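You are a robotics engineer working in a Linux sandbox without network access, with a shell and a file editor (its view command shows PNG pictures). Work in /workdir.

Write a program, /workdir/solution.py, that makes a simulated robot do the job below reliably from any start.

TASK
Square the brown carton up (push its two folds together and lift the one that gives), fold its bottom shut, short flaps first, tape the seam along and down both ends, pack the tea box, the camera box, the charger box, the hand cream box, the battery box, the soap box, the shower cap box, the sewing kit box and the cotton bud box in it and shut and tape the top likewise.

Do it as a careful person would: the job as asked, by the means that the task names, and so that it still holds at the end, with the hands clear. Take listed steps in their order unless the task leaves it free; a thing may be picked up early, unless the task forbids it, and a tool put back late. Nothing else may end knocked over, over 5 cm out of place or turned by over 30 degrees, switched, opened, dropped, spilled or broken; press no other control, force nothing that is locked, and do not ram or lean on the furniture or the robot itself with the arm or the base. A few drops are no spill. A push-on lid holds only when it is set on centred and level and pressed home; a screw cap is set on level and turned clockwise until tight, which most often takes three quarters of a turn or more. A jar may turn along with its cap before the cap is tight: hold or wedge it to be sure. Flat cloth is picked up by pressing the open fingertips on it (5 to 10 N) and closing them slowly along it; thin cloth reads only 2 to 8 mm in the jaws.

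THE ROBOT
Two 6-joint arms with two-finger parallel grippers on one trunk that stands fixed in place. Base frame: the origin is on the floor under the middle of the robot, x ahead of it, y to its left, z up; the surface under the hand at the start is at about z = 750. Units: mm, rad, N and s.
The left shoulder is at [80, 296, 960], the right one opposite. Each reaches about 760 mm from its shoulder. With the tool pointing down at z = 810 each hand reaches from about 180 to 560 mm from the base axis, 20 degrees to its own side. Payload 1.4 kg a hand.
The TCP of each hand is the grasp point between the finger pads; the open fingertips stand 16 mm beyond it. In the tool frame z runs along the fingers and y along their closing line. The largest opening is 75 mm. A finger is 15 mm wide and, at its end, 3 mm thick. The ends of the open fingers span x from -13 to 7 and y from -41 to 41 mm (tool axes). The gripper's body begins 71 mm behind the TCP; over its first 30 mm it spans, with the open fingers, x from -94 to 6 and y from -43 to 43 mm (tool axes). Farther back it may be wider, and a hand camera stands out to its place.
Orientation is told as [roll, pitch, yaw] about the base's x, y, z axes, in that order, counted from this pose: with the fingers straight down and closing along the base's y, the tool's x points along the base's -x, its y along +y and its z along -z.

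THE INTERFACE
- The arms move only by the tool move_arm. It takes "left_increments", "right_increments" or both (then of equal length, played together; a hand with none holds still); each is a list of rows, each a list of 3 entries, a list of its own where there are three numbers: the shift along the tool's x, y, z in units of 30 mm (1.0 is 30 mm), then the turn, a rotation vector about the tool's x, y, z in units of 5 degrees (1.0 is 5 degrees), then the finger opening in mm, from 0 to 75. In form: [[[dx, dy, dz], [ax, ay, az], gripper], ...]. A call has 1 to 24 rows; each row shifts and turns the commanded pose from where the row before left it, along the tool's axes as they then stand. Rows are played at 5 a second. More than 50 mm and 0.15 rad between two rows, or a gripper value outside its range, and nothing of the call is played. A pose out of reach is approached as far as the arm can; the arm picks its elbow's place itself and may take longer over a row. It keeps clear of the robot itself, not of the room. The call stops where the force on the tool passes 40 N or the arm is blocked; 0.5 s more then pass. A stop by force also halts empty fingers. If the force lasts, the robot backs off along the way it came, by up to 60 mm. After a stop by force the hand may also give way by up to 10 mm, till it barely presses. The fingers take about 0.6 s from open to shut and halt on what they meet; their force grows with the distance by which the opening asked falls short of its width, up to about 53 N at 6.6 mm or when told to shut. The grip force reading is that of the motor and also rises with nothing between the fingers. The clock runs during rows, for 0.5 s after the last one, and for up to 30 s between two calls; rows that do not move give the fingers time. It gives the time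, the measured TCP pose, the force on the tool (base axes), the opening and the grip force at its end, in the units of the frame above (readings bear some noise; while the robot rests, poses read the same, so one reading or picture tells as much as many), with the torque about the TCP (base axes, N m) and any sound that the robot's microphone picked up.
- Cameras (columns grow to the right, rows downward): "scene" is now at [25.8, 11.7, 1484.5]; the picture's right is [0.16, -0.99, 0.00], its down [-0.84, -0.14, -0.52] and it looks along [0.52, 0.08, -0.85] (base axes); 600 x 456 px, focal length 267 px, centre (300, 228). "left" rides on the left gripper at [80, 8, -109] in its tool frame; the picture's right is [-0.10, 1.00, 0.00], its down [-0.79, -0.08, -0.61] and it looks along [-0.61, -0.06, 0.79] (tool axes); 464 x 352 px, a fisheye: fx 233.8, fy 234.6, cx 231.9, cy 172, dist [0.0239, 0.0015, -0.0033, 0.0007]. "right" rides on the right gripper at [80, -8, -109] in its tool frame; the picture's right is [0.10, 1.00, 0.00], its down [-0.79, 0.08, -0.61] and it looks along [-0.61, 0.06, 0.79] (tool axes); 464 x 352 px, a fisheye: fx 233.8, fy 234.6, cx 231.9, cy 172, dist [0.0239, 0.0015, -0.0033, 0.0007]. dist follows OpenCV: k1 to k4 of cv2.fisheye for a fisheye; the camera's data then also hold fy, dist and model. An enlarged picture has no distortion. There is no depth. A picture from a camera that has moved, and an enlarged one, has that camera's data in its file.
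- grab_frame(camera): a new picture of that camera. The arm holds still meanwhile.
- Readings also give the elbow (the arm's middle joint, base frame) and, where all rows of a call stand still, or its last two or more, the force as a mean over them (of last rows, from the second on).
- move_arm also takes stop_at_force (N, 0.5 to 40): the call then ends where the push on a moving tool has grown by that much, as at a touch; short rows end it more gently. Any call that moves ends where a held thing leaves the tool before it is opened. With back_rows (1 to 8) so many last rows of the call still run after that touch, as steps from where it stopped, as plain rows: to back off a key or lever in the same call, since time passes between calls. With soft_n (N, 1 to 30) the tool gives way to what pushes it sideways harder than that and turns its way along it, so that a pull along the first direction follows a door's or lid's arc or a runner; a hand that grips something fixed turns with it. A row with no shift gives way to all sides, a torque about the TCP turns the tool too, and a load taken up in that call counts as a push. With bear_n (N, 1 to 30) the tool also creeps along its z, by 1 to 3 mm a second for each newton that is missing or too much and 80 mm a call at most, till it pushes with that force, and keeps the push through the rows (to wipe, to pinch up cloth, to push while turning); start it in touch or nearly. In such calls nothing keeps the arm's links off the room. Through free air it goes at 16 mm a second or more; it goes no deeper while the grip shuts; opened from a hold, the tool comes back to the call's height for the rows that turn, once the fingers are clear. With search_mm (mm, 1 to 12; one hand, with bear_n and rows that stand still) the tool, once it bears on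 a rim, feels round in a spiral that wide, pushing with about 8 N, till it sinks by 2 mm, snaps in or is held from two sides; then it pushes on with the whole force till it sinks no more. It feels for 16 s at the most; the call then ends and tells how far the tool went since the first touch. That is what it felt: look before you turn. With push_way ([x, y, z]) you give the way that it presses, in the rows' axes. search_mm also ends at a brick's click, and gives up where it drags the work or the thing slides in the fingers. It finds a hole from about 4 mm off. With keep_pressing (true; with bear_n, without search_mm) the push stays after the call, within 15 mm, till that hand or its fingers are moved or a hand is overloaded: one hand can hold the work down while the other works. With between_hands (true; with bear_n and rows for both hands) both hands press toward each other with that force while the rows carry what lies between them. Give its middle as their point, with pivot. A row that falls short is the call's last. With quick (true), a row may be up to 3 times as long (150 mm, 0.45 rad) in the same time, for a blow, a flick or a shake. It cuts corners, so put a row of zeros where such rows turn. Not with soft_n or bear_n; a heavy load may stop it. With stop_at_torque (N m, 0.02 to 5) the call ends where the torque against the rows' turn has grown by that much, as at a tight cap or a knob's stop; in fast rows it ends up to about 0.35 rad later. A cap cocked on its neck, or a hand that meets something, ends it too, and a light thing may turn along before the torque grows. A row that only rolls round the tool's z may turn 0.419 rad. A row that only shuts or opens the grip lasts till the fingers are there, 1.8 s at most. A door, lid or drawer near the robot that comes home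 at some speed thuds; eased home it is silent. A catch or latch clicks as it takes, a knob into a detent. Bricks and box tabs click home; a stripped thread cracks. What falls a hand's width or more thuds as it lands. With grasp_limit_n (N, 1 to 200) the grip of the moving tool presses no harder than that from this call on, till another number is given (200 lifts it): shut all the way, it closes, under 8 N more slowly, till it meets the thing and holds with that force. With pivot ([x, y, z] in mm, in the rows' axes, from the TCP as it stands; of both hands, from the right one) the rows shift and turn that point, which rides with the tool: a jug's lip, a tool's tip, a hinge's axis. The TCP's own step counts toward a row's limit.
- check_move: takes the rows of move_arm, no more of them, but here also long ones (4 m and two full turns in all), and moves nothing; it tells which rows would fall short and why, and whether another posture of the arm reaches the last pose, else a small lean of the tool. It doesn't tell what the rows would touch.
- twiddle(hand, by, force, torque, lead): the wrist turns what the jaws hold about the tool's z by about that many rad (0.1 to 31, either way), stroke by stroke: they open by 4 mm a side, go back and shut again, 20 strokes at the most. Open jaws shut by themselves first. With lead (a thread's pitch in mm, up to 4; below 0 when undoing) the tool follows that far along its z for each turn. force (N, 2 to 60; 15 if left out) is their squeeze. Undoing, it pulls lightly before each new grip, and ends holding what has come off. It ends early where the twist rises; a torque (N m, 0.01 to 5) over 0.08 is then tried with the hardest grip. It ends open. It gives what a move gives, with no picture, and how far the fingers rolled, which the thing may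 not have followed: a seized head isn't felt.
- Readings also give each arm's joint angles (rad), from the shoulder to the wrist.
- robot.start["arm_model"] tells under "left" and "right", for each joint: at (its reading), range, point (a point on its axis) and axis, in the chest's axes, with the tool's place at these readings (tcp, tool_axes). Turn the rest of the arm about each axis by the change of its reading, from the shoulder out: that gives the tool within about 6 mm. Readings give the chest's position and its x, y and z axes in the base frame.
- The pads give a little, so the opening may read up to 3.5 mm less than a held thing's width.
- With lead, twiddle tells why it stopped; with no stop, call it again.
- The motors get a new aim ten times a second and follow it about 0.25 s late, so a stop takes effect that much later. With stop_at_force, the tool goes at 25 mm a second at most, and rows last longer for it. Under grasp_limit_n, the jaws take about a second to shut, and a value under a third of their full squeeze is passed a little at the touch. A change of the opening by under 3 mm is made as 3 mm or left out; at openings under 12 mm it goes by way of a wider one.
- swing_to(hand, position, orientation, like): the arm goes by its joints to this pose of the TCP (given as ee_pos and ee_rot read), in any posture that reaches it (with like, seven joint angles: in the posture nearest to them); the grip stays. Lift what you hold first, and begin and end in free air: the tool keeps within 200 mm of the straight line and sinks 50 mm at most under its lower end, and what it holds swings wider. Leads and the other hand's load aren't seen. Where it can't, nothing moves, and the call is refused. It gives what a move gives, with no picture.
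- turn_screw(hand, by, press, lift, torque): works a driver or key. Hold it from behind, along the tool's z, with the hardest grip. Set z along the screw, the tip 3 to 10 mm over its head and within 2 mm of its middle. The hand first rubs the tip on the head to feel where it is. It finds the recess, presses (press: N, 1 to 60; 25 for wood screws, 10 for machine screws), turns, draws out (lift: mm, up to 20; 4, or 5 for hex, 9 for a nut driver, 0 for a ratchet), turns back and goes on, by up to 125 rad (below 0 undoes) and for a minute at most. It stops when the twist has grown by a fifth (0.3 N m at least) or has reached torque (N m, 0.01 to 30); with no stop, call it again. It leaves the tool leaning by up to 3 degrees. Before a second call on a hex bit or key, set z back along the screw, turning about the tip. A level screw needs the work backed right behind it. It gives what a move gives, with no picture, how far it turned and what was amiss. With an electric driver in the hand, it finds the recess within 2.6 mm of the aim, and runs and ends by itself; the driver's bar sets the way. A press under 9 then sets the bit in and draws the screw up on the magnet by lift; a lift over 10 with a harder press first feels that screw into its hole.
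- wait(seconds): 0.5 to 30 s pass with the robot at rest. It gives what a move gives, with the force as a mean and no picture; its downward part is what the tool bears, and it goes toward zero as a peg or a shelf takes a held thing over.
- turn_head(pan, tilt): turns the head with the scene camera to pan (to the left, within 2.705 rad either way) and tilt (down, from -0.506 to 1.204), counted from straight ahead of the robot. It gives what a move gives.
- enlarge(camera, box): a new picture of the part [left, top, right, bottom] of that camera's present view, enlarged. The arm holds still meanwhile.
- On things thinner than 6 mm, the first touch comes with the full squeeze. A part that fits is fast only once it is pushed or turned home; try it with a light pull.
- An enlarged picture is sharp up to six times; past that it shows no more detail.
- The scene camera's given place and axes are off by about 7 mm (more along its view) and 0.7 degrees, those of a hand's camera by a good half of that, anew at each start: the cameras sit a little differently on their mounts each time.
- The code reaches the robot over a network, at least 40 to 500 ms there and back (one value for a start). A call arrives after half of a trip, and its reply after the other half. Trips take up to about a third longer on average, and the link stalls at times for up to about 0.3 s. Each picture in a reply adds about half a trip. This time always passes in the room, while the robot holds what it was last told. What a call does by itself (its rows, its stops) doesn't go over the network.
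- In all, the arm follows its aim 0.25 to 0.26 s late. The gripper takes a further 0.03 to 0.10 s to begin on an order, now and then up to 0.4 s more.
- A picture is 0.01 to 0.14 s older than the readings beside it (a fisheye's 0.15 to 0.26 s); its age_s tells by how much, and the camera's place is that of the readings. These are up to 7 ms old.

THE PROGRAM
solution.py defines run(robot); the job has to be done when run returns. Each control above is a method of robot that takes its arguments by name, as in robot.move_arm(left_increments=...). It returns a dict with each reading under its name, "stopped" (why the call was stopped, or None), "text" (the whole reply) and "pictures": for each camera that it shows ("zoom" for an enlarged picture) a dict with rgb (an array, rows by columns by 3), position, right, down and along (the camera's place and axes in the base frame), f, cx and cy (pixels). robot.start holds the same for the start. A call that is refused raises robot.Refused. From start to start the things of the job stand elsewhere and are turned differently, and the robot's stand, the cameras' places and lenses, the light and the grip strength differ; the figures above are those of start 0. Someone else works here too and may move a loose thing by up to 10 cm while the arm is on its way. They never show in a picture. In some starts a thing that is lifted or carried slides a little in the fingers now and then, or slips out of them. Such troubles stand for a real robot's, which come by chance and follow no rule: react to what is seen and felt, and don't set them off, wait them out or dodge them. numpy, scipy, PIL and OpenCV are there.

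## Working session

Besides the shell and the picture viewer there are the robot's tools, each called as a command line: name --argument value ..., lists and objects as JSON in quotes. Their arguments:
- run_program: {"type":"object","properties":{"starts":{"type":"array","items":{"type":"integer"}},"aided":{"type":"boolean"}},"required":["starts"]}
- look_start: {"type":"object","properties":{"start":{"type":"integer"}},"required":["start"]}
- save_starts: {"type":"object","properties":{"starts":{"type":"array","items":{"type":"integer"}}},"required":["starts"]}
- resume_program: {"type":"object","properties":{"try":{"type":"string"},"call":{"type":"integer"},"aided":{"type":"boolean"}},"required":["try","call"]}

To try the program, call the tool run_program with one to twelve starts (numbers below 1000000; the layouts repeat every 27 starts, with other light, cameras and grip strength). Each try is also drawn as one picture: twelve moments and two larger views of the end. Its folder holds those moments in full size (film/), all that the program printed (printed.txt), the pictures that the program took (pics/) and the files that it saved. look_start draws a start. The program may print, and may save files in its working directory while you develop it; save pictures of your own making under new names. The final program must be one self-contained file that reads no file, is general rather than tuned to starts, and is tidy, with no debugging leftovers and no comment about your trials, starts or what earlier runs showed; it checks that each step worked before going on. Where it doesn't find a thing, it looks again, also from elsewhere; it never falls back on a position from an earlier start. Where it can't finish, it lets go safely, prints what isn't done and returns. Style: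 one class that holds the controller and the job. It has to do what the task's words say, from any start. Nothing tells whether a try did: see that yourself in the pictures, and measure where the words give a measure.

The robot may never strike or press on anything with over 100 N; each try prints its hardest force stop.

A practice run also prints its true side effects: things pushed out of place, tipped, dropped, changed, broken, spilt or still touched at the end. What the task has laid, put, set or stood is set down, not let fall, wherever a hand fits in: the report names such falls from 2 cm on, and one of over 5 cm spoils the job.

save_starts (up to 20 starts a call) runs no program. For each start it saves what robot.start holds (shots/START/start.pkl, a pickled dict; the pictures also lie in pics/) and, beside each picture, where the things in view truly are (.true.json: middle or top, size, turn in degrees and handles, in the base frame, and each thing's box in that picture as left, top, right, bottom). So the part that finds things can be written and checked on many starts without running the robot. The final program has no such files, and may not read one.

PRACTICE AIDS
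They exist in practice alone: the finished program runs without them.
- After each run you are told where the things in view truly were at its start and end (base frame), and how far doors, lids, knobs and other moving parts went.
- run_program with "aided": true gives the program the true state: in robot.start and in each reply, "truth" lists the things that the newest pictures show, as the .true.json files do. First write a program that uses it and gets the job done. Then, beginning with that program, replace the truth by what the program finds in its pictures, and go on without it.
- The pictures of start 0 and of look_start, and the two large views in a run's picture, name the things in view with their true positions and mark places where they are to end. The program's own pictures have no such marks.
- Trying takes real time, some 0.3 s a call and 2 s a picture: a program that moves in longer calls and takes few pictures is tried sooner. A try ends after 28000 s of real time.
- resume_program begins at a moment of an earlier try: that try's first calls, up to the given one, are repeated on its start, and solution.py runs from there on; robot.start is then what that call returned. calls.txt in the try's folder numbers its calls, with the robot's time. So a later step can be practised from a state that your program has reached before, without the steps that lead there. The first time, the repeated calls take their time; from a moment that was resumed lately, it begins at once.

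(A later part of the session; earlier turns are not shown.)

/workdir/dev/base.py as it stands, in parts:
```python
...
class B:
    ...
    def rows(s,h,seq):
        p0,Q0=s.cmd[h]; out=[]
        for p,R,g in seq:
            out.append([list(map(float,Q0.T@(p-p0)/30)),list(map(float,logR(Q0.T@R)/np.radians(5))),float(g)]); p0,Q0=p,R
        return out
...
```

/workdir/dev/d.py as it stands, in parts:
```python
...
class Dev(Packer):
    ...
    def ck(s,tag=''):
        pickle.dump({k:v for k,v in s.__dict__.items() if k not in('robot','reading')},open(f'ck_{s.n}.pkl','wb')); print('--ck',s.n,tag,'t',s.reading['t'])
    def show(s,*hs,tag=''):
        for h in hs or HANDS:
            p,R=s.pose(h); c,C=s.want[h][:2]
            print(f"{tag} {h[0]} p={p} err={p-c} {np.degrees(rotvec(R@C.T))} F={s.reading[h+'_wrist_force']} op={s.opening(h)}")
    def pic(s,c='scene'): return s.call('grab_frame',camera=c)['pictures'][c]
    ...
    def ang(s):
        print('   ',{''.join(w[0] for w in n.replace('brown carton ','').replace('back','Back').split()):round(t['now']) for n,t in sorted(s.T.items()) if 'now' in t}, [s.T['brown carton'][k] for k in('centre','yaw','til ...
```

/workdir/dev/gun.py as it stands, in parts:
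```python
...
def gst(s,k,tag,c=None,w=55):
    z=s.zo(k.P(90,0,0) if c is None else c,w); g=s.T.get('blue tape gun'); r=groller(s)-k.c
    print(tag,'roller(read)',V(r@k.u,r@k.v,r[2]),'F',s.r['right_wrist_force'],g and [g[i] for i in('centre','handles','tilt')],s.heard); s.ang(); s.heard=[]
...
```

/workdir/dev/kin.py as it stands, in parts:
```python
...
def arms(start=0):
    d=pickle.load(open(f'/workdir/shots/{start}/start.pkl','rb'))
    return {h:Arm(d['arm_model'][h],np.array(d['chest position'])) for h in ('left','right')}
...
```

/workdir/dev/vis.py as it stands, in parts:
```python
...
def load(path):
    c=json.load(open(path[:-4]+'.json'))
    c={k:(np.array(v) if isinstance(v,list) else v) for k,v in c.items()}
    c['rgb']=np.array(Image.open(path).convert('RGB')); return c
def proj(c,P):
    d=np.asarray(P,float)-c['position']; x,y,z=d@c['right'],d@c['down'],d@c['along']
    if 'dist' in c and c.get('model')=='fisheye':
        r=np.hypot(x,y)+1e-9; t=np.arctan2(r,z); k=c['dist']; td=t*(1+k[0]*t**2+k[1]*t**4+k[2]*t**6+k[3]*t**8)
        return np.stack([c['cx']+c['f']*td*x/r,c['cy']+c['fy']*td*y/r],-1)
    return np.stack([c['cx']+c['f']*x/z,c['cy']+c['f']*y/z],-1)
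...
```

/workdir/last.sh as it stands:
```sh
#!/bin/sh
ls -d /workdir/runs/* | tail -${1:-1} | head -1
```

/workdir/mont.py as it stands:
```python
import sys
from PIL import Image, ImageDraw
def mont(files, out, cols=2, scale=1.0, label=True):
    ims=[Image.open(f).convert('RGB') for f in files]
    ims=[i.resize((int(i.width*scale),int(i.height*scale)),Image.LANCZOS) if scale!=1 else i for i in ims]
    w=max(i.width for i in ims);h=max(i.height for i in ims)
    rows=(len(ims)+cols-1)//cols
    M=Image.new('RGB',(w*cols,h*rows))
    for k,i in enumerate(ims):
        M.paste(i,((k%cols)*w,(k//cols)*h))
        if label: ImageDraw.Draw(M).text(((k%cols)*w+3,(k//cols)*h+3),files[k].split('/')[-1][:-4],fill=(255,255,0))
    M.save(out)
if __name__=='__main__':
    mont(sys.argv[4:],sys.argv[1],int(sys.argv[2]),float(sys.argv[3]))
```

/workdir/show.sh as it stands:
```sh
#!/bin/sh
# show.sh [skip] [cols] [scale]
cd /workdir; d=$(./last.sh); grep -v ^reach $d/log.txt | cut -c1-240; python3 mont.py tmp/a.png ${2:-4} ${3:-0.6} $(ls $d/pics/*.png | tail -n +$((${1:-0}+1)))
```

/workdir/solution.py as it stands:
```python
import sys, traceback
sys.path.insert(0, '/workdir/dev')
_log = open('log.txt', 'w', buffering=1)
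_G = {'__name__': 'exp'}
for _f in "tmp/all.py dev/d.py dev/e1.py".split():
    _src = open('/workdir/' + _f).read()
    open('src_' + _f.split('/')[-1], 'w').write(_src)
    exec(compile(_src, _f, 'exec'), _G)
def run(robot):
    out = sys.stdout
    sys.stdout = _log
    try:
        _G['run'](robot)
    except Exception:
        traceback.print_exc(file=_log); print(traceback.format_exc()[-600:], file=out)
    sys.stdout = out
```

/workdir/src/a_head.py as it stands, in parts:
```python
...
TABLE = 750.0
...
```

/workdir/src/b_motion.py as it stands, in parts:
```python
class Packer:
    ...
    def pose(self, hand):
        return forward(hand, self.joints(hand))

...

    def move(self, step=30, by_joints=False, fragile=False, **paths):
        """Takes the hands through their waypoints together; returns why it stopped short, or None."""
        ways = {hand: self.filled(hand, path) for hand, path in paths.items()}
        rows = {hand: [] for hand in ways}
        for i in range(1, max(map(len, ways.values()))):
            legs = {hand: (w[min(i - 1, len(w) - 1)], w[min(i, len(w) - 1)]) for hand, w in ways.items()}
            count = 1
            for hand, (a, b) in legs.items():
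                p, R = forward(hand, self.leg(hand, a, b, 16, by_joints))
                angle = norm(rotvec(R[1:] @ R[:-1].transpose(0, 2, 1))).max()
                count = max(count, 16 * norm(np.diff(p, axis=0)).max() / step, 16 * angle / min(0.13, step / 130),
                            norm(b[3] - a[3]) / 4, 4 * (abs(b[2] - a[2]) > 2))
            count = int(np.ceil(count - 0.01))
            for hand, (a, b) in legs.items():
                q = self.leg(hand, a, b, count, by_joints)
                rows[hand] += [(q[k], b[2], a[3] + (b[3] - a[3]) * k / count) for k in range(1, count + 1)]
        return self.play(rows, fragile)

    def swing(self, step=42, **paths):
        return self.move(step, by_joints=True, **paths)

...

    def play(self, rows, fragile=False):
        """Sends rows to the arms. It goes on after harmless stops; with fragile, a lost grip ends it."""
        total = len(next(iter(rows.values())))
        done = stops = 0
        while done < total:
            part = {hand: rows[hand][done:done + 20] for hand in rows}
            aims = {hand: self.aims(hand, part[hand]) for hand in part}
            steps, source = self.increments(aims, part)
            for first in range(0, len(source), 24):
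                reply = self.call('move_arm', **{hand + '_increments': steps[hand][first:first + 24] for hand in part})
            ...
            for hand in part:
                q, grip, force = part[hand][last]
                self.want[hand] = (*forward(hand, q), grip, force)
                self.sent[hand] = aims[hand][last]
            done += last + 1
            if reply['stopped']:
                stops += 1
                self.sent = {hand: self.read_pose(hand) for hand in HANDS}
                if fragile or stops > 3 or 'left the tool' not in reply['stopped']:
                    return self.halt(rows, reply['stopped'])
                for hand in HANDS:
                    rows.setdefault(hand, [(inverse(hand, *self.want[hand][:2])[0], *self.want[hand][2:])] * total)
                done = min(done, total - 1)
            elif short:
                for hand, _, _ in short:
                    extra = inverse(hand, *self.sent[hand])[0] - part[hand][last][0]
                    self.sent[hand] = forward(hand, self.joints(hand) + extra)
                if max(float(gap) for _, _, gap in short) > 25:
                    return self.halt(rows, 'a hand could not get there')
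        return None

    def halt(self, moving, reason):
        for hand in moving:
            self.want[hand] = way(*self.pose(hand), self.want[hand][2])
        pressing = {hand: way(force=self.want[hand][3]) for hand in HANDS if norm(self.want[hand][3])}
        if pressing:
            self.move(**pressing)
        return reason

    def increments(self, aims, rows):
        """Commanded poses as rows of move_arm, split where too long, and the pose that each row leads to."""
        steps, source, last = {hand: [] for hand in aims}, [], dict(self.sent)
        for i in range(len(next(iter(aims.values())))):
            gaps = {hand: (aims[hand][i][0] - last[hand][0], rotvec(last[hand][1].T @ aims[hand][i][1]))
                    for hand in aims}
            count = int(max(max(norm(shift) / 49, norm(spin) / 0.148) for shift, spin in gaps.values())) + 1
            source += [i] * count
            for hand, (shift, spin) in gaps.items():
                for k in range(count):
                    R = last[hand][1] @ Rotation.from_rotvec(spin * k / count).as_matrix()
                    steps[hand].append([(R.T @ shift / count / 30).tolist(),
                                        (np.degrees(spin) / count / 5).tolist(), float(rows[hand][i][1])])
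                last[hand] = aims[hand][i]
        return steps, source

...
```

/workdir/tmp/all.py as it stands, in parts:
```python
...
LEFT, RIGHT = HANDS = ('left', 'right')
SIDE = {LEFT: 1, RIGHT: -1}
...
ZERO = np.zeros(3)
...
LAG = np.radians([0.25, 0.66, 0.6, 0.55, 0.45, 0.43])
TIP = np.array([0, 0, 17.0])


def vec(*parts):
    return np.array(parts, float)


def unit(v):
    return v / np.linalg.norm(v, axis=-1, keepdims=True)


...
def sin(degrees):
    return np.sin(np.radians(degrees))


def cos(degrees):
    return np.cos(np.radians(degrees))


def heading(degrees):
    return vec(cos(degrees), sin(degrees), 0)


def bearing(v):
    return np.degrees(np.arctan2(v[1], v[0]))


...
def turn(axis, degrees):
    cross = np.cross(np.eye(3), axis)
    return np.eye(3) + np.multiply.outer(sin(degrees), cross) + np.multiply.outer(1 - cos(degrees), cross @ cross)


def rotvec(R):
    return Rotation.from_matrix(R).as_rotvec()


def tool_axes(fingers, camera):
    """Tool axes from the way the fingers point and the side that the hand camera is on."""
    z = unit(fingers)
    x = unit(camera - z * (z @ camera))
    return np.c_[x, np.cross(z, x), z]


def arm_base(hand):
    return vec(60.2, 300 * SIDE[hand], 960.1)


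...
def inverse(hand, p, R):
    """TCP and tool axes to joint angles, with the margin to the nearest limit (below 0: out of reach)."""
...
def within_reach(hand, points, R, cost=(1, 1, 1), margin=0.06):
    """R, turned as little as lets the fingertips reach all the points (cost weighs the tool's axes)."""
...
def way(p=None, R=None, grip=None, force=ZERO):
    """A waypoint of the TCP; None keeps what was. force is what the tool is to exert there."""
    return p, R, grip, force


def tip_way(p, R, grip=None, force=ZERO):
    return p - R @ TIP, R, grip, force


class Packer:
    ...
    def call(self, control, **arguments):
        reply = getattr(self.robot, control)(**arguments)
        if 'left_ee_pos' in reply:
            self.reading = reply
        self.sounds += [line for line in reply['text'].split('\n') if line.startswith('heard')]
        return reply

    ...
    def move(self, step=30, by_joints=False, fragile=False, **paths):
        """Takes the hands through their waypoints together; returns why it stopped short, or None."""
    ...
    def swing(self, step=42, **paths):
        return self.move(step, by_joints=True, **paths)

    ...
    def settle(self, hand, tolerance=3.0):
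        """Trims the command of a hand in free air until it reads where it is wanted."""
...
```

```bash
cd /workdir; cat >> dev/d.py <<'EOF'

    # ---- truth in place of vision
    def fresh(s,P=None,w=150):
        s.T={k:v for k,v in s.T.items() if 'carton' not in k}
        if P is None: s.pic()
        else:
            from vis import proj
            if s.cam is None: s.pic()
            u=np.clip(proj(s.cam,P),[w,w*.76],[600-w,456-w*.76]); s.call('enlarge',camera='scene',box=[int(b) for b in(u[0]-w,u[1]-w*.76,u[0]+w,u[1]+w*.76)])
    def tcarton(s):
        """front wall centre, axes (u, toward top flaps, inward), shear"""
        T={k.replace('brown carton','').strip():t for k,t in s.T.items() if 'carton' in k}
        def res(x):
            R=Rotation.from_rotvec(x[3:6]).as_matrix(); t=vec(cos(x[6]*50),0,sin(x[6]*50)); A=vec(-120,0,2); B=vec(120,0,2); n=vec(t[2],0,-t[0])
            W={'front':ZERO,'right':B+85*t+1.8*n,'left':A+85*t-1.8*n,'back':(A+B)/2+170*t+vec(0,0,1.8+6*cos(x[6]*50)**8)}; out=[]; w=lambda p:x[:3]*100+R@p
            for k,e in T.items():
                p=k.split()
                if k=='': out.append(w(ZERO)-e['centre'])
                elif k=='inside': out.append(w(vec(0,-45,86))-e['top'])
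                elif p[1]=='wall':
                    out+=[w(W[p[0]])-e['centre'],.7*(w({'right':B,'left':A+170*t,'back':B+170*t}[p[0]])-e['pivot'])]
                else: out.append(w(W[p[0]]+Y*(1 if p[1]=='top' else -1)*(46.6 if p[0] in('left','right') else 51))-e['pivot'])
                if 'axis' in e:
                    d={'wall':Y,'front':X,'back':X,'left':t,'right':t}['wall' if p[1]=='wall' else p[0]]; out.append(60*np.cross(R@d,e['axis']))
                if 'yaw' in e: out.append([60*sin(bearing(R[:,0])-e['yaw'])])
                if k.endswith('wall') and 'now' in e: out.append([3*(x[6]*50-e['now'])])
            return np.concatenate(out)
        best=min((least_squares(res,np.r_[4.5,-1,8.5,rotvec(turn(Z,-90)@turn(X,-a)),1.5]) for a in(0,90,180,270)),key=lambda r:r.cost); x=best.x
        return x[:3]*100,Rotation.from_rotvec(x[3:6]).as_matrix(),x[6]*50,len(T)
    def where(s,P=None,w=150,tag=''):
        s.fresh(P,w); o,R,sh,n=s.tcarton(); c=o+R@vec(85*cos(sh),0,86*sin(sh))
        print(f'  {tag} carton mid={c} yaw={bearing(R[:,0])+90:.0f} phi={np.degrees(np.arctan2(-R[2,1],R[2,2]))%360:.0f} roll={np.degrees(R[2,0]):.0f} shear={sh:.0f} n={n}',end=''); s.ang2(); return o,R,sh,c
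    def ang2(s):
        print('',{''.join(w[0] for w in n.replace('brown carton ','').replace('back','Back').split()[:2]):round(t['now']) for n,t in sorted(s.T.items()) if 'now' in t and 'flap' in n and abs(t['now'])>3},[x[7:] for x in s.sounds]); s.sounds=[]
    def see_lying(s):
        o,R,sh,c=s.where(); up=R[2,2]>0
        if not up: o=o+R@vec(170*cos(sh),0,172*sin(sh))
        s.set_frame(vec(o[0],o[1],TABLE),bearing(R[:,0])+90); s.shear=sh if up else 180-sh
    def see_standing(s):
        o,R,sh,c=s.where(); s.set_frame(c+46.6*Z,bearing(R[:,0])+90); s.shear=sh
    def see_gun(s):
        s.T.pop('blue tape gun',0); s.pic(); t=s.T['blue tape gun']; print('  gun',t['centre'],t['yaw'],t['tilt'])
        return vec(*t['handles'][0][:2],TABLE+30)+48*heading(t['yaw']),t['yaw']
EOF
python3 - <<'EOF'
import re
p='/workdir/src/a_head.py'; s=open(p).read()
s=s.replace("TIP = np.array([0, 0, 17.0])\n","TIP = np.array([0, 0, 17.0])\nTABLE = 750.0\n"); open(p,'w').write(s)
EOF
cat > src/d_job.py <<'EOF'

    # ---------------------------------------------------------------- the carton's frame

    def set_frame(self, origin, yaw):
        """u runs to the right along the carton, v away from the robot."""
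        self.origin, self.yaw, self.u, self.v = origin, yaw, heading(yaw - 90), heading(yaw)

    def at(self, a, b, z):
        return self.origin + a * self.u + b * self.v + z * Z

    def both(self, make, *stages):
        """Paths for the two hands from make(hand, *stage)."""
        return {hand: [make(hand, *stage) for stage in stages] for hand in HANDS}

    def park(self, *hands):
        """Takes hands up and aside, out of the head camera's view of the work."""
        paths = {}
        for hand in hands or HANDS:
            R = tool_axes(heading(SIDE[hand] * 10) * 0.3 - Z, -X)
            paths[hand] = way(vec(310, 340 * SIDE[hand], 1040), R)
        self.swing(**paths)

    # ---------------------------------------------------------------- the tape gun

    def shift_gun(self, grip, yaw, to_grip, to_yaw):
        """Lifts the lying gun by its handle and lays it down elsewhere."""
        R, to_R = (tool_axes(-Z, -heading(angle)) for angle in (yaw, to_yaw))
        self.swing(right=way(grip + 90 * Z, R, 60))
        self.settle(RIGHT)
        self.move(15, right=[way(grip), way(grip=0)])
        self.load[RIGHT] = (5.0, vec(-54, 15, 0))
        self.move(15, right=[way(grip + 25 * Z), way(to_grip + 25 * Z, to_R), way(to_grip)])
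        self.load[RIGHT] = (0.0, ZERO)
        self.move(right=[way(), way(grip=60), way(to_grip + 110 * Z)])

    # ---------------------------------------------------------------- squaring

    def drag_flat(self, origin, yaw):
        """Slides the flat carton to another place under two fingertips."""
        spots = {LEFT: -70, RIGHT: 220}
        ends = {hand: (self.at(a, -20, 8), origin + a * heading(yaw - 90) - 20 * heading(yaw) + 8 * Z)
                for hand, a in spots.items()}
        paths = {}
        for hand, (p, q) in ends.items():
            R = within_reach(hand, [p + 80 * Z, q + 80 * Z], tool_axes(-Z, arm_base(hand) - p), margin=0.12)
            pull = 3 * unit(q - p) - 6 * Z
            paths[hand] = [tip_way(p + 80 * Z, R, 0), tip_way(p + 10 * Z, R), tip_way(p, R, 0, -6 * Z),
                           tip_way(p, R, 0, pull), tip_way(q, R, 0, pull), tip_way(q, R, 0, -4 * Z),
                           tip_way(q, R), tip_way(q + 80 * Z, R)]
        self.swing(**{hand: path[0] for hand, path in paths.items()})
        self.move(**{hand: path[1] for hand, path in paths.items()})
        self.move(12, **{hand: path[2:] for hand, path in paths.items()})

    def at_fold(self, hand, a, z, force, lean):
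        """The edge of the upper fingertip at a fold of the flat carton."""
        inward, grip = self.u * SIDE[hand], 0 if hand == LEFT else 10
        R = tool_axes(inward * sin(lean) - Z * cos(lean) + 0.35 * self.v, -self.v)
        edge = TIP - Y * SIDE[hand] * (3 + grip / 2)
        return way(self.at(a, -10, z + (6 + grip) * sin(lean)) - R @ edge, R, grip, force)

    def square_up(self, left_lean=40, right_lean=37):
        """Pushes the folds together, lifts the right one and takes it well past upright."""
        u = self.u

        def left(a, z, force=ZERO, more=0):
            return self.at_fold(LEFT, a, z, force, left_lean + more)

        def right(a, z, force=ZERO, more=0):
            return self.at_fold(RIGHT, a, z, force, right_lean + more)

        def arc(angle, push):
            return right(120 + 170 * cos(angle), 170 * sin(angle) - 6, -push * (u * cos(angle) + Z * sin(angle)),
                         -angle / 10)

        self.swing(left=left(-140, 90), right=right(310, 90))
        self.move(left=left(-138, 25), right=right(308, 25))
        self.move(8, left=left(-132, 0, -7 * Z), right=right(302, 0, -3 * Z))
        self.move(10, left=left(-120, 0, 13 * u - 7 * Z), right=right(290, 0, -14 * u - 2 * Z))
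        stages = ((14, 17), (30, 14), (55, 8), (80, 6), (98, 6))
        self.move(10, right=[arc(*stage) for stage in stages],
                  left=[left(-120, 0, max(push * cos(angle), 0) * u - 7 * Z, angle / 10) for angle, push in stages])
        self.move(left=[left(-140, 70, more=10), left(-280, 170)])
        self.move(10, right=[arc(115, 7), arc(135, 7), arc(120, 3), arc(105, 3), arc(90, 3), right(210, 215, more=-9)])

    # ---------------------------------------------------------------- turning the carton

    def on_short_flap(self, hand, edge, yaw, tilt, pitch, grip=None, back=0, lift=0, shear=90):
        """A pinch on the near short flap of the carton tilted up about its far edge on the table."""
        ahead, u = heading(yaw), heading(yaw - 90)
        along, across = ahead * cos(tilt) - Z * sin(tilt), ahead * sin(tilt) + Z * cos(tilt)
        flap = u * cos(shear) + across * sin(shear)
        fingers = along * cos(pitch) - flap * sin(pitch)
        p = edge + (3 + lift) * Z - SIDE[hand] * 121 * u + 92 * flap - 251 * along - back * fingers
        return way(p, tool_axes(fingers, -flap), grip)

    def stand_up(self, to_centre, to_yaw):
        """Takes the lying carton by its near short flaps and stands it on its far end."""
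        start, yaw, shear = self.at(0, 135, 0), self.yaw, self.shear
        end = to_centre - 86 * heading(to_yaw)
        half, half_yaw = 0.6 * start + 0.4 * end, (yaw + to_yaw) / 2
        pinch = self.on_short_flap
        self.swing(**self.both(pinch, (start + 120 * Z, yaw, 0, 40, 75, 60, 0, shear)))
        self.move(**self.both(pinch, (start, yaw, 0, 20, 75, 55, 0, shear), (start, yaw, 0, 15, 75, 0, 0, shear)))
        self.move(left=way(grip=0), right=way(grip=0))
        self.note_('pinched')
        self.move(15, **self.both(pinch, (start, yaw, 10, 15, 0, 0, 8, 88), ((start + half) / 2, yaw, 28, 15, 0, 0, 8),
                                  (half, half_yaw, 45, 15, 0, 0, 0)))
        self.note_('45')
        for hand in HANDS:
            self.move(**{hand: [way(grip=24), pinch(hand, half, half_yaw, 45, -25), way(grip=0)]})
        self.note_('regrasped')
        self.move(15, **self.both(pinch, (0.6 * half + 0.4 * end, half_yaw, 62, -25, 0, 0, 8),
                                  (end, to_yaw, 82, -25, 0, 0, 8), (end, to_yaw, 90, -25)))
        self.note_('90')
        self.set_frame(to_centre + 182.6 * Z, to_yaw)
EOF
cat >> dev/d.py <<'EOF'
    def note_(s,tag):
        s.show(); s.where(tag=tag); s.ck()
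EOF
cat > dev/e1.py <<'EOF'
def run(robot):
    s=Dev(robot)
    s.park(); g,y=s.see_gun(); s.see_lying()
    to=g+vec(20,-100,0); ty=bearing(to-arm_base(RIGHT))+70
    s.shift_gun(g,y,to,ty); s.park(RIGHT); s.see_gun(); s.ck()
    s.drag_flat(vec(495,min(s.origin[1]+50,-30),TABLE),0); s.park(); s.see_lying(); s.ck()
    s.square_up(); s.park(); s.see_lying(); s.ck()
    if s.shear<50: return
    s.stand_up(vec(430,-100,TABLE),10)
EOF
cat > dry.py <<'EOF'
"""kinematic dry run of the loader's files (no physics): finds unreachable poses"""
import sys,os,re,pickle,numpy as np
sys.path.insert(0,'/workdir/dev'); os.makedirs('/workdir/tmp/dry',exist_ok=True); os.chdir('/workdir/tmp/dry')
G={'__name__':'exp'}
os.system('cd /workdir; cat src/*.py > tmp/all.py')
for f in re.search(r'in "(.*)"\.split',open('/workdir/solution.py').read()).group(1).split(): exec(compile(open('/workdir/'+f).read(),f,'exec'),G)
class R:
    start=pickle.load(open(f'/workdir/shots/{sys.argv[1] if len(sys.argv)>1 else 1}/start.pkl','rb'))
    def __getattr__(s,n): return lambda **k: dict(s.start,stopped=None,text='',truth=[],pictures=dict(s.start['pictures'],zoom=s.start['pictures']['scene']))
D=G['Dev']; rp=D.read_pose; D.read_pose=lambda s,h: s.sent[h] if hasattr(s,'sent') else rp(s,h)
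D.show=D.ang=D.ck=D.settle=D.where=D.note_=D.see_standing=lambda *a,**k:None
def sl(s):
    s.set_frame(G['vec'](495,-60,750),0); s.shear=72
D.see_lying=sl; D.see_gun=lambda s:(G['vec'](443,-480,780),2)
pl=D.play
def play(s,rows,*a,**k):
    for h in rows:
        q=np.array([r[0] for r in rows[h]]); p,R=G['forward'](h,q); m=G['inverse'](h,p,R)[1]; c=p+R@[88,0,-118]
        if m.min()<.03: print('  tight',sys._getframe(2).f_code.co_name,sys._getframe(2).f_lineno,h,round(m.min(),2),p[m.argmin()],np.degrees(q[m.argmin()]).round())
        b=(c[:,0]<182)&(c[:,2]<900)
        if b.any(): print('  body',sys._getframe(2).f_code.co_name,sys._getframe(2).f_lineno,h,c[b][0])
    return pl(s,rows,*a,**k)
D.play=play
G['run'](R()); print('dry ok')
EOF
python3 dry.py
```

```text
Traceback (most recent call last):
  File "/workdir/dry.py", line 24, in <module>
    G['run'](R()); print('dry ok')
    ~~~~~~~~^^^^^
  File "dev/e1.py", line 5, in run
    s.shift_gun(g,y,to,ty); s.park(RIGHT); s.see_gun(); s.ck()
    ~~~~~~~~~~~^^^^^^^^^^^
  File "tmp/all.py", line 341, in shift_gun
    self.move(right=[way(), way(grip=60), way(to_grip + 110 * Z)])
    ~~~~~~~~~^^^^^^^^^^^^^^^^^^^^^^^^^^^^^^^^^^^^^^^^^^^^^^^^^^^^^
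  File "tmp/all.py", line 195, in move
    p, R = forward(hand, self.leg(hand, a, b, 16, by_joints))
                         ~~~~~~~~^^^^^^^^^^^^^^^^^^^^^^^^^^^
  File "tmp/all.py", line 218, in leg
    raise RuntimeError(f'the {hand} hand cannot reach {np.round(b[0])}')
RuntimeError: the right hand cannot reach [ 463. -580.  890.]
```

```bash
cd /workdir; cat >> src/a_head.py <<'EOF'
def loose_way(hand, p, R, grip=None):
    """A waypoint in free air: the tool may lean about its fingertips to get there."""
    return tip_way(p + R @ TIP, within_reach(hand, p + R @ TIP, R), grip)


EOF
python3 - <<'EOF'
p='/workdir/src/d_job.py'; s=open(p).read()
s=s.replace("self.swing(right=way(grip + 90 * Z, R, 60))","self.swing(right=loose_way(RIGHT, grip + 90 * Z, R, 60))\n        self.move(right=way(grip + 50 * Z, R))")
s=s.replace("way(to_grip + 110 * Z)])","way(to_grip + 50 * Z), loose_way(RIGHT, to_grip + 110 * Z, to_R)])")
open(p,'w').write(s)
p='/workdir/dev/e1.py'; s=open(p).read()
s=s.replace("to=g+vec(20,-100,0); ","to=g+vec(0,-100,0); to[0]=min(to[0]+20,60+np.sqrt(465**2-(to[1]+300)**2)); ")
open(p,'w').write(s)
EOF
python3 dry.py
```

```text
Traceback (most recent call last):
  File "/workdir/dry.py", line 24, in <module>
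    G['run'](R()); print('dry ok')
    ~~~~~~~~^^^^^
  File "dev/e1.py", line 9, in run
    s.stand_up(vec(430,-100,TABLE),10)
    ~~~~~~~~~~^^^^^^^^^^^^^^^^^^^^^^^^
  File "tmp/all.py", line 416, in stand_up
    self.move(**self.both(pinch, (start, yaw, 0, 20, 75, 55, 0, shear), (start, yaw, 0, 15, 75, 0, 0, shear)))
    ~~~~~~~~~^^^^^^^^^^^^^^^^^^^^^^^^^^^^^^^^^^^^^^^^^^^^^^^^^^^^^^^^^^^^^^^^^^^^^^^^^^^^^^^^^^^^^^^^^^^^^^^^^
  File "tmp/all.py", line 200, in move
    p, R = forward(hand, self.leg(hand, a, b, 16, by_joints))
                         ~~~~~~~~^^^^^^^^^^^^^^^^^^^^^^^^^^^
  File "tmp/all.py", line 223, in leg
    raise RuntimeError(f'the {hand} hand cannot reach {np.round(b[0])}')
RuntimeError: the right hand cannot reach [ 327. -215.  858.]
```

```bash
cd /workdir; cat > tmp/t5.py <<'EOF'
exec(open('tmp/all.py').read()); np.set_printoptions(precision=0,suppress=True,linewidth=200)
for h in HANDS:
  for y in(60,0,-100,-215):
    for x in(327,380):
      print(h,x,y,[ (lambda q,m:(np.degrees(q[[1,2,3]]).round().tolist(),round(float(m),2)))(*inverse(h,vec(x,y,850),tool_axes(X*cos(p)-Z*sin(p),-Z))) for p in(15,25,35)])
EOF
python3 tmp/t5.py
```

```text
left 327 60 [([20.0, 152.0, -51.0], 0.4), ([12.0, 146.0, -25.0], 0.5), ([10.0, 140.0, -7.0], 0.62)]
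left 380 60 [([25.0, 146.0, -56.0], 0.5), ([18.0, 141.0, -32.0], 0.59), ([15.0, 134.0, -12.0], 0.72)]
left 327 0 [([26.0, 138.0, -37.0], 0.42), ([21.0, 132.0, -14.0], 0.56), ([19.0, 126.0, 2.0], 0.72)]
left 380 0 [([30.0, 133.0, -45.0], 0.54), ([25.0, 127.0, -21.0], 0.66), ([24.0, 120.0, -3.0], 0.8)]
left 327 -100 [([39.0, 110.0, -15.0], 0.35), ([37.0, 104.0, 5.0], 0.5), ([36.0, 97.0, 19.0], 0.67)]
left 380 -100 [([42.0, 107.0, -25.0], 0.44), ([40.0, 100.0, -2.0], 0.57), ([40.0, 92.0, 14.0], 0.72)]
left 327 -215 [([60.0, 67.0, 13.0], 0.31), ([62.0, 56.0, 34.0], 0.35), ([65.0, 44.0, 48.0], 0.18)]
left 380 -215 [([62.0, 64.0, 4.0], 0.38), ([64.0, 52.0, 27.0], 0.28), ([70.0, 34.0, 47.0], 0.08)]
right 327 60 [([33.0, 122.0, -24.0], 0.37), ([30.0, 116.0, -3.0], 0.52), ([29.0, 109.0, 12.0], 0.69)]
right 380 60 [([37.0, 118.0, -33.0], 0.48), ([33.0, 112.0, -10.0], 0.6), ([33.0, 105.0, 7.0], 0.75)]
right 327 0 [([26.0, 138.0, -37.0], 0.42), ([21.0, 132.0, -14.0], 0.56), ([19.0, 126.0, 2.0], 0.72)]
right 380 0 [([30.0, 133.0, -45.0], 0.54), ([25.0, 127.0, -21.0], 0.66), ([24.0, 120.0, -3.0], 0.8)]
right 327 -100 [([17.0, 161.0, -60.0], 0.25), ([7.0, 155.0, -32.0], 0.35), ([3.0, 148.0, -13.0], 0.47)]
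right 380 -100 [([22.0, 154.0, -64.0], 0.36), ([13.0, 149.0, -38.0], 0.46), ([10.0, 141.0, -17.0], 0.59)]
right 327 -215 [([20.0, 182.0, -93.0], -0.12), ([-8.0, 176.0, -48.0], -0.01), ([-15.0, 167.0, -23.0], 0.14)]
right 380 -215 [([20.0, 172.0, -85.0], 0.06), ([3.0, 166.0, -52.0], 0.16), ([-2.0, 158.0, -28.0], 0.3)]
```

```bash
cd /workdir; python3 - <<'EOF'
p='/workdir/src/d_job.py'; s=open(p).read()
i=s.index("        pinch = self.on_short_flap\n"); j=s.index("        self.note_('regrasped')")
s=s[:i]+'''        pinch = self.on_short_flap
        self.swing(left=pinch(LEFT, start + 120 * Z, yaw, 0, 40, 75, 60, 0, shear))
        self.move(left=[pinch(LEFT, start, yaw, 0, 20, 75, 55, 0, shear), pinch(LEFT, start, yaw, 0, 15, 75, 0, 0, shear),
                        way(grip=0)])
        self.note_('pinched')
        self.move(15, left=[pinch(LEFT, start, yaw, 10, 15, 0, 0, 0, 85), pinch(LEFT, (start + half) / 2, yaw, 30, 15),
                            pinch(LEFT, half, half_yaw, 50, 15)])
        self.note_('50')
        self.swing(right=pinch(RIGHT, half, half_yaw, 50, -20, 75, 60))
        self.move(right=[pinch(RIGHT, half, half_yaw, 50, -20), way(grip=0)])
        self.note_('right')
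        self.move(left=[way(grip=24), pinch(LEFT, half, half_yaw, 50, -20), way(grip=0)])
'''+s[j:]
s=s.replace("-25","-20").replace("half, half_yaw = 0.6 * start + 0.4 * end","half, half_yaw = 0.65 * start + 0.35 * end").replace("half_yaw, 62,","half_yaw, 66,")
open(p,'w').write(s)
p='/workdir/dev/e1.py'; s=open(p).read()
s=s.replace("min(s.origin[1]+50,-30)","np.clip(s.origin[1]+30,-100,0)")
open(p,'w').write(s)
EOF
sed -i "s/495,-60,750/495,-100,750/" dry.py; python3 dry.py
```

```text
dry ok
```

run_program --starts '[1,9]' --aided true

```text
start 1: the program ran to its end; ended at 28 s after 18 calls; force stops 0; side effects: none; picture: runs/062_start1/film.png
truly, at the start (base frame, mm): brown carton middle [470.0, -60.0, 752.0], turned -90.0 degrees; tea box middle [409.0, 318.0, 773.0], turned -147.0 degrees; brown carton inside top [425.0, -60.0, 838.0], turned -90.0 degrees; camera box middle [517.0, 304.0, 772.0], turned 94.0 degrees; charger box middle [616.0, 211.0, 767.0], turned -134.0 degrees; hand cream box middle [540.0, 130.0, 768.0], turned -87.0 degrees; battery box middle [711.0, -104.0, 764.0], turned -3.0 degrees; soap box middle [449.0, 214.0, 762.0], turned 11.0 degrees; shower cap box middle [713.0, 95.0, 762.0], turned -14.0 degrees; sewing kit box middle [340.0, 221.0, 760.0], turned 140.0 degrees; cotton bud box middle [660.0, -239.0, 761.0], turned 65.0 degrees; blue tape gun middle [488.0, -461.0, 779.0], turned 2.0 degrees; brown carton back bottom flap middle [376.0, -230.0, 762.0], turned to 0.0 degrees (shut 90.0, open 0.0); brown carton left bottom flap middle [380.0, -25.0, 759.0], turned to 0.0 degrees (shut 90.0, open 0.0); brown carton left wall middle [470.0, -25.0, 759.0], turned to 2.0 degrees (shut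 90.0, open 0.0); brown carton front bottom flap middle [376.0, -60.0, 752.0], turned to 0.0 degrees (shut 90.0, open 0.0)
truly, at the end (base frame, mm): brown carton middle [470.0, -60.0, 752.0], turned -90.0 degrees; tea box middle [409.0, 318.0, 773.0], turned -147.0 degrees; brown carton inside top [425.0, -60.0, 838.0], turned -90.0 degrees; camera box middle [517.0, 304.0, 772.0], turned 94.0 degrees; charger box middle [616.0, 211.0, 767.0], turned -134.0 degrees; hand cream box middle [540.0, 130.0, 768.0], turned -87.0 degrees; battery box middle [711.0, -104.0, 764.0], turned -3.0 degrees; soap box middle [449.0, 214.0, 762.0], turned 11.0 degrees; shower cap box middle [713.0, 95.0, 762.0], turned -14.0 degrees; sewing kit box middle [340.0, 221.0, 760.0], turned 140.0 degrees; cotton bud box middle [660.0, -239.0, 761.0], turned 65.0 degrees; brown carton back bottom flap middle [376.0, -230.0, 762.0], turned to 0.0 degrees (shut 90.0, open 0.0); brown carton back wall middle [470.0, -230.0, 762.0], turned to 178.0 degrees (shut 90.0, open 0.0); blue tape gun middle [465.0, -536.0, 779.0], turned 31.0 degrees; brown carton back top flap middle [564.0, -230.0, 762.0], turned to 0.0 degrees (shut 90.0, open 0.0); brown carton front bottom flap middle [376.0, -60.0, 752.0], turned to 0.0 degrees (shut 90.0, open 0.0)
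truly, parts that move: brown carton back bottom flap turns from 90 (shut) to 0 (open) degrees: 0 at the start, 0 to 0 on the way, 0 at the end; brown carton left bottom flap turns from 90 (shut) to 0 (open) degrees: 0 at the start, 0 to 0 on the way, 0 at the end; brown carton left wall turns from 90 (shut) to 0 (open) degrees: 2 at the start, 2 to 2 on the way, 2 at the end; brown carton front bottom flap turns from 90 (shut) to 0 (open) degrees: 0 at the start, 0 to 0 on the way, 0 at the end; brown carton back wall turns from 90 (shut) to 0 (open) degrees: 178 at the start, 178 to 178 on the way, 178 at the end; brown carton back top flap turns from 90 (shut) to 0 (open) degrees: 0 at the start, 0 to 0 on the way, 0 at the end; brown carton front top flap turns from 90 (shut) to 0 (open) degrees: 0 at the start, 0 to 0 on the way, 0 at the end; brown carton left top flap turns from 90 (shut) to 0 (open) degrees: 0 at the start, 0 to 0 on the way, 0 at the end
Traceback (most recent call last):
  File "solution.py", line 13, in run
    _G['run'](robot)
    ~~~~~~~~~^^^^^^^
  File "dev/e1.py", line 7, in run
  File "tmp/all.py", line 388, in square_up
  File "tmp/all.py", line 211, in swing
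  File "tmp/all.py", line 200, in move
  File "tmp/all.py", line 223, in leg
RuntimeError: the left hand cannot reach [ 477. -403.  854.]

start 9: the program ran to its end; ended at 55 s after 26 calls; force stops 0; side effects: none; picture: runs/062_start9/film.png
truly, at the start (base frame, mm): brown carton middle [420.0, -10.0, 752.0], turned -90.0 degrees; tea box middle [588.0, 198.0, 773.0], turned -50.0 degrees; brown carton inside top [375.0, -10.0, 838.0], turned -90.0 degrees; camera box middle [323.0, 307.0, 772.0], turned -158.0 degrees; charger box middle [486.0, 357.0, 767.0], turned -8.0 degrees; hand cream box middle [483.0, 153.0, 768.0], turned -87.0 degrees; battery box middle [618.0, 22.0, 764.0], turned -7.0 degrees; soap box middle [413.0, 247.0, 762.0], turned -106.0 degrees; shower cap box middle [615.0, 120.0, 762.0], turned 176.0 degrees; sewing kit box middle [577.0, 310.0, 760.0], turned -114.0 degrees; cotton bud box middle [613.0, -201.0, 761.0], turned -121.0 degrees; brown carton front bottom flap middle [326.0, -10.0, 752.0], turned to 0.0 degrees (shut 90.0, open 0.0); brown carton back bottom flap middle [326.0, -180.0, 762.0], turned to 0.0 degrees (shut 90.0, open 0.0); brown carton left bottom flap middle [330.0, 25.0, 759.0], turned to 0.0 degrees (shut 90.0, open 0.0); brown carton back wall middle [420.0, -180.0, 762.0], turned to 178.0 degrees (shut 90.0, open 0.0); brown carton left wall middle [420.0, 25.0, 759.0], turned to 2.0 degrees (shut 90.0, open 0.0)
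truly, at the end (base frame, mm): brown carton middle [485.0, 124.0, 763.0], turned -92.0 degrees; tea box middle [599.0, 284.0, 773.0], turned -46.0 degrees; brown carton inside top [431.0, 126.0, 845.0], turned -92.0 degrees; camera box middle [323.0, 307.0, 772.0], turned -158.0 degrees; charger box middle [486.0, 357.0, 767.0], turned -8.0 degrees; hand cream box middle [504.0, 279.0, 768.0], turned -92.0 degrees; battery box middle [643.0, 28.0, 764.0], turned -3.0 degrees; soap box middle [408.0, 277.0, 762.0], turned -91.0 degrees; shower cap box middle [651.0, 130.0, 762.0], turned -179.0 degrees; sewing kit box middle [568.0, 331.0, 760.0], turned -132.0 degrees; cotton bud box middle [642.0, -191.0, 761.0], turned -99.0 degrees; blue tape gun middle [451.0, -480.0, 779.0], turned 36.0 degrees; brown carton left bottom flap middle [395.0, 162.0, 762.0], turned to -1.2 degrees (shut 90.0, open 0.0); brown carton front bottom flap middle [391.0, 127.0, 755.0], turned to 1.6 degrees (shut 90.0, open 0.0); brown carton left wall middle [485.0, 159.0, 770.0], turned to 2.0 degrees (shut 90.0, open 0.0); brown carton right bottom flap middle [389.0, -78.0, 758.0], turned to 1.3 degrees (shut 90.0, open 0.0)
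truly, parts that move: brown carton front bottom flap turns from 90 (shut) to 0 (open) degrees: 0 at the start, 0 to 1.6 on the way, 1.6 at the end; brown carton back bottom flap turns from 90 (shut) to 0 (open) degrees: 0 at the start, -1 to 0 on the way, -1 at the end; brown carton left bottom flap turns from 90 (shut) to 0 (open) degrees: 0 at the start, -1.2 to 0 on the way, -1.2 at the end; brown carton back wall turns from 90 (shut) to 0 (open) degrees: 178 at the start, 178 to 178 on the way, 178 at the end; brown carton left wall turns from 90 (shut) to 0 (open) degrees: 2 at the start, 2 to 2.2 on the way, 2 at the end; brown carton back top flap turns from 90 (shut) to 0 (open) degrees: 0 at the start, 0 to 0.1 on the way, 0.1 at the end; brown carton left top flap turns from 90 (shut) to 0 (open) degrees: 0 at the start, -1.8 to 0 on the way, -1.8 at the end; brown carton front top flap turns from 90 (shut) to 0 (open) degrees: 0 at the start, 0 to 2.2 on the way, 2.2 at the end
```

```bash
cd /workdir; tail -n 30 runs/062_start*/log.txt | cut -c1-200
```

```text
==> runs/062_start1/log.txt <==
  gun [488.0, -461.0, 779.0] 2.0 0
   carton mid=[ 475.5 -166.   780.7] yaw=177 phi=157 roll=9 shear=180 n=6 {} []
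  gun [465.0, -536.0, 779.0] 31.0 0
--ck 10  t 15.5
TEXT 11 left hand out of reach, approached as far as the arm can: row 16 (row 16: the arm would meet the other arm; short by 11.0 mm and 0.017 rad)
TEXT 11 right hand out of reach, approached as far as the arm can: row 16 (row 16: the arm would meet the other arm; short by 7.0 mm and 0.0 rad)
STOP 12 stopped in row 1 (left hand): the arm was blocked (hand on the other arm); the commanded pose is now the measu
TEXT 12 left hand out of reach, approached as far as the arm can: row 1 (row 1: the arm would meet the other arm; short by 24.0 mm and 0.035 rad)
TEXT 12 right hand out of reach, approached as far as the arm can: row 1 (row 1: the arm would meet the other arm; short by 11.0 mm and 0.017 rad)
TEXT 13 right hand out of reach, approached as far as the arm can: row 1 (row 1: the arm would meet the other arm; short by 5.0 mm and 0.0 rad)
STOP 14 stopped in row 1 (left hand): the arm was blocked (hand on the other arm); the commanded pose is now the measu
TEXT 14 left hand out of reach, approached as far as the arm can: row 1 (row 1: the arm would meet the other arm; short by 21.0 mm and 0.035 rad)
TEXT 14 right hand out of reach, approached as far as the arm can: row 1 (row 1: the arm would meet the other arm; short by 21.0 mm and 0.035 rad)
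TEXT 15 left hand out of reach, approached as far as the arm can: row 3 (row 3: the arm would meet the other arm; short by 10.0 mm and 0.017 rad)
TEXT 15 right hand out of reach, approached as far as the arm can: row 3 (row 3: the arm would meet the other arm; short by 8.0 mm and 0.0 rad)
TEXT 16 left hand out of reach, approached as far as the arm can: row 1 (row 1: the arm would meet the other arm; short by 39.0 mm and 0.07 rad)
TEXT 16 right hand out of reach, approached as far as the arm can: row 1 (row 1: the arm would meet the other arm; short by 22.0 mm and 0.052 rad)
   carton mid=[ 475.5 -166.   780.7] yaw=177 phi=157 roll=9 shear=180 n=6 {} []
--ck 18  t 27.5
Traceback (most recent call last):
  File "solution.py", line 13, in run
    _G['run'](robot)
    ~~~~~~~~~^^^^^^^
  File "dev/e1.py", line 7, in run
  File "tmp/all.py", line 388, in square_up
  File "tmp/all.py", line 211, in swing
  File "tmp/all.py", line 200, in move
  File "tmp/all.py", line 223, in leg
RuntimeError: the left hand cannot reach [ 477. -403.  854.]

==> runs/062_start9/log.txt <==
  gun [438.0, -411.0, 779.0] 2.0 0
   carton mid=[424.4 -81.1 746.4] yaw=-2 phi=353 roll=-55 shear=116 n=6 {} []
  gun [448.0, -475.0, 779.0] 38.0 0
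--ck 10  t 16.5
   carton mid=[479.5 -69.1 746.5] yaw=-0 phi=353 roll=-55 shear=116 n=6 {} []
--ck 15  t 27.8
   carton mid=[481.9  39.5 764.4] yaw=-2 phi=354 roll=-1 shear=2 n=6 {} []
--ck 26  t 55.2
```

```bash
cd /workdir; python3 - <<'EOF'
p='/workdir/dev/d.py'; s=open(p).read()
s=s.replace("out.append([3*(x[6]*50-e['now'])])","out.append([3*(x[6]*50-(180-e['now'] if p[0]=='back' else e['now']))])")
s=s.replace("1.5]) for a in(0,90,180,270))","b]) for a,b in((0,.04),(0,1.5),(90,1.7),(180,1.8),(270,1.8)))")
open(p,'w').write(s)
EOF
cat > tmp/t6.py <<'EOF'
import json,pickle
exec(open('tmp/all.py').read()); exec(open('dev/d.py').read())
class S: pass
for st in range(14):
    s=S(); s.T={t['name']:t for t in json.load(open(f'shots/{st}/pics/000_scene.true.json'))['things']}
    o,R,sh,n=Dev.tcarton(s); print(st,o,round(bearing(R[:,0])+90),round(sh),n,end=' | ')
EOF
python3 tmp/t6.py; python3 dry.py
```

```text
0 [374.8 -37.8 751.7] 12 2 7 | 1 [470.  -59.7 751.9] 0 2 6 | 2 [ 499.5 -130.9  751.7] 7 2 8 | 3 [ 456.  -123.6  751.7] -12 2 7 | 4 [ 325.3 -192.1  751.7] -43 2 7 | 5 [ 520.1 -109.9  751.7] 0 2 7 | 6 [481.3 -18.6 751.8] 15 2 7 | 7 [376.9  15.3 751.7] -3 2 7 | 8 [442.  -74.8 751.7] -10 2 7 | 9 [420.   -9.8 751.7] 0 2 7 | 10 [ 524.5 -111.3  751.2] -17 2 7 | 11 [410.5 -70.1 751.8] 4 2 7 | 12 [ 389.5 -137.7  751.7] -5 2 7 | 13 [ 466.3 -100.7  751.6] 4 2 7 | dry ok
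```

run_program --starts '[1]' --aided true

```text
start 1: the program ran to its end; ended at 54 s after 26 calls; force stops 1, the hardest at 40 N; side effects: none; picture: runs/063_start1/film.png
truly, at the start (base frame, mm): brown carton middle [470.0, -60.0, 752.0], turned -90.0 degrees; tea box middle [409.0, 318.0, 773.0], turned -147.0 degrees; brown carton inside top [425.0, -60.0, 838.0], turned -90.0 degrees; camera box middle [517.0, 304.0, 772.0], turned 94.0 degrees; charger box middle [616.0, 211.0, 767.0], turned -134.0 degrees; hand cream box middle [540.0, 130.0, 768.0], turned -87.0 degrees; battery box middle [711.0, -104.0, 764.0], turned -3.0 degrees; soap box middle [449.0, 214.0, 762.0], turned 11.0 degrees; shower cap box middle [713.0, 95.0, 762.0], turned -14.0 degrees; sewing kit box middle [340.0, 221.0, 760.0], turned 140.0 degrees; cotton bud box middle [660.0, -239.0, 761.0], turned 65.0 degrees; blue tape gun middle [488.0, -461.0, 779.0], turned 2.0 degrees; brown carton back bottom flap middle [376.0, -230.0, 762.0], turned to 0.0 degrees (shut 90.0, open 0.0); brown carton left bottom flap middle [380.0, -25.0, 759.0], turned to 0.0 degrees (shut 90.0, open 0.0); brown carton left wall middle [470.0, -25.0, 759.0], turned to 2.0 degrees (shut 90.0, open 0.0); brown carton front bottom flap middle [376.0, -60.0, 752.0], turned to 0.0 degrees (shut 90.0, open 0.0)
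truly, at the end (base frame, mm): brown carton middle [504.0, 38.0, 752.0], turned -94.0 degrees; tea box middle [409.0, 318.0, 773.0], turned -147.0 degrees; brown carton inside top [460.0, 40.0, 838.0], turned -94.0 degrees; camera box middle [517.0, 304.0, 772.0], turned 94.0 degrees; charger box middle [616.0, 211.0, 767.0], turned -134.0 degrees; hand cream box middle [542.0, 193.0, 768.0], turned -94.0 degrees; battery box middle [711.0, -104.0, 764.0], turned -3.0 degrees; soap box middle [449.0, 214.0, 762.0], turned 11.0 degrees; shower cap box middle [713.0, 95.0, 762.0], turned -14.0 degrees; sewing kit box middle [340.0, 221.0, 760.0], turned 140.0 degrees; cotton bud box middle [660.0, -239.0, 761.0], turned 65.0 degrees; brown carton right bottom flap middle [403.0, -140.0, 809.0], turned to -0.1 degrees (shut 90.0, open 0.0); brown carton back bottom flap middle [403.0, -82.0, 870.0], turned to 0.2 degrees (shut 90.0, open 0.0); brown carton left bottom flap middle [418.0, 102.0, 812.0], turned to 0.1 degrees (shut 90.0, open 0.0); brown carton right wall middle [493.0, -146.0, 809.0], turned to 42.2 degrees (shut 90.0, open 0.0); brown carton back wall middle [496.0, -88.0, 870.0], turned to 137.8 degrees (shut 90.0, open 0.0)
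truly, parts that move: brown carton back bottom flap turns from 90 (shut) to 0 (open) degrees: 0 at the start, 0 to 0.2 on the way, 0.2 at the end; brown carton left bottom flap turns from 90 (shut) to 0 (open) degrees: 0 at the start, 0 to 0.1 on the way, 0.1 at the end; brown carton left wall turns from 90 (shut) to 0 (open) degrees: 2 at the start, 2 to 83.3 on the way, 42.2 at the end; brown carton front bottom flap turns from 90 (shut) to 0 (open) degrees: 0 at the start, 0 to 0.6 on the way, 0.6 at the end; brown carton back wall turns from 90 (shut) to 0 (open) degrees: 178 at the start, 96.7 to 178 on the way, 137.8 at the end; brown carton back top flap turns from 90 (shut) to 0 (open) degrees: 0 at the start, 0 to 0.1 on the way, 0.1 at the end; brown carton left top flap turns from 90 (shut) to 0 (open) degrees: 0 at the start, 0 to 0 on the way, 0 at the end; brown carton right bottom flap turns from 90 (shut) to 0 (open) degrees: -0.1 at the start, -0.1 to -0.1 on the way, -0.1 at the end
```

```bash
cd /workdir; ./show.sh 3 4 0.6
```

```text
  gun [488.0, -461.0, 779.0] 2.0 0
   carton mid=[ 469.9 -144.9  752.5] yaw=0 phi=0 roll=-0 shear=1 n=6 {} []
  gun [464.0, -536.0, 779.0] 31.0 0
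--ck 10  t 15.4
   carton mid=[ 491.4 -123.1  752.4] yaw=-1 phi=0 roll=-0 shear=1 n=6 {} []
--ck 15  t 26.6
STOP 19 stopped in row 4 (left hand): the force on the tool passed its limit at 40 N (the readings are from after the 
   carton mid=[500.3 -25.1 809.4] yaw=-4 phi=0 roll=-0 shear=42 n=6 {} []
--ck 26  t 53.6
```

```bash
cd /workdir; python3 - <<'EOF'
p='/workdir/src/b_motion.py'; s=open(p).read()
s=s.replace('''    def move(self, step=30, by_joints=False, fragile=False, **paths):
        """Takes the hands through their waypoints together; returns why it stopped short, or None."""''','''    def move(self, step=30, by_joints=False, fragile=False, pressing=False, **paths):
        """Takes the hands through their waypoints together."""''')
s=s.replace("        return self.play(rows, fragile)\n","        self.play(rows, fragile, pressing)\n").replace("        return self.move(step, by_joints=True, **paths)","        self.move(step, by_joints=True, **paths)")
s=s.replace('''    def play(self, rows, fragile=False):
        """Sends rows to the arms. It goes on after harmless stops; with fragile, a lost grip ends it."""''','''    def play(self, rows, fragile, pressing):
        """Sends rows to the arms. A lost grip ends it only if fragile, a jolt only if not pressing."""''')
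s=s.replace('''                if fragile or stops > 3 or 'left the tool' not in reply['stopped']:
                    return self.halt(rows, reply['stopped'])
''','''                harmless = not fragile if 'left the tool' in reply['stopped'] else pressing and 'force' in reply['stopped']
                if stops > 3 or not harmless:
                    self.halt(reply['stopped'].split(';')[0])
''')
s=s.replace("                done = min(done, total - 1)\n","                done -= 1\n")
s=s.replace("                    return self.halt(rows, 'a hand could not get there')\n        return None\n","                    self.halt('a hand could not get there')\n")
i=s.index("    def halt("); j=s.index("    def increments")
s=s[:i]+'''    def halt(self, reason):
        for hand in HANDS:
            self.want[hand] = way(*self.pose(hand), self.want[hand][2])
        raise RuntimeError(reason)

'''+s[j:]
open(p,'w').write(s)
p='/workdir/src/d_job.py'; s=open(p).read()
i=s.index("        self.move(8, left=left(-132"); j=s.index("        self.move(left=[left(-140, 70")
s=s[:i]+'''        self.move(8, pressing=True, left=left(-132, 0, -8 * Z), right=right(304, 0, -2 * Z))
        self.move(8, pressing=True, right=right(278, 0, -5 * u - 2 * Z))
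        self.show()
        self.origin = self.origin - 12 * u
        self.move(10, pressing=True, left=left(-120, 0, 11 * u - 8 * Z), right=right(290, 0, -14 * u - 2 * Z))
        self.show()
        stages = ((14, 17), (30, 14), (55, 8), (80, 6), (98, 6))
        self.move(10, pressing=True, right=[arc(*stage) for stage in stages],
                  left=[left(-120, 0, max(push * cos(angle) - 3, 0) * u - 8 * Z, angle / 10) for angle, push in stages])
'''+s[j:]
s=s.replace("self.move(12, **{hand: path[2:]","self.move(12, pressing=True, **{hand: path[2:]")
open(p,'w').write(s)
EOF
cat > dev/e1.py <<'EOF'
def run(robot):
    s=Dev(robot,resume=(63,15))
    s.square_up(); s.park(); s.see_lying(); s.ck()
    if s.shear<50: return
    s.stand_up(vec(430,-100,TABLE),10)
EOF
sed -i "s/^def play(s,rows/def play(s,rows/" dry.py; python3 dry.py
```

```text
dry ok
```

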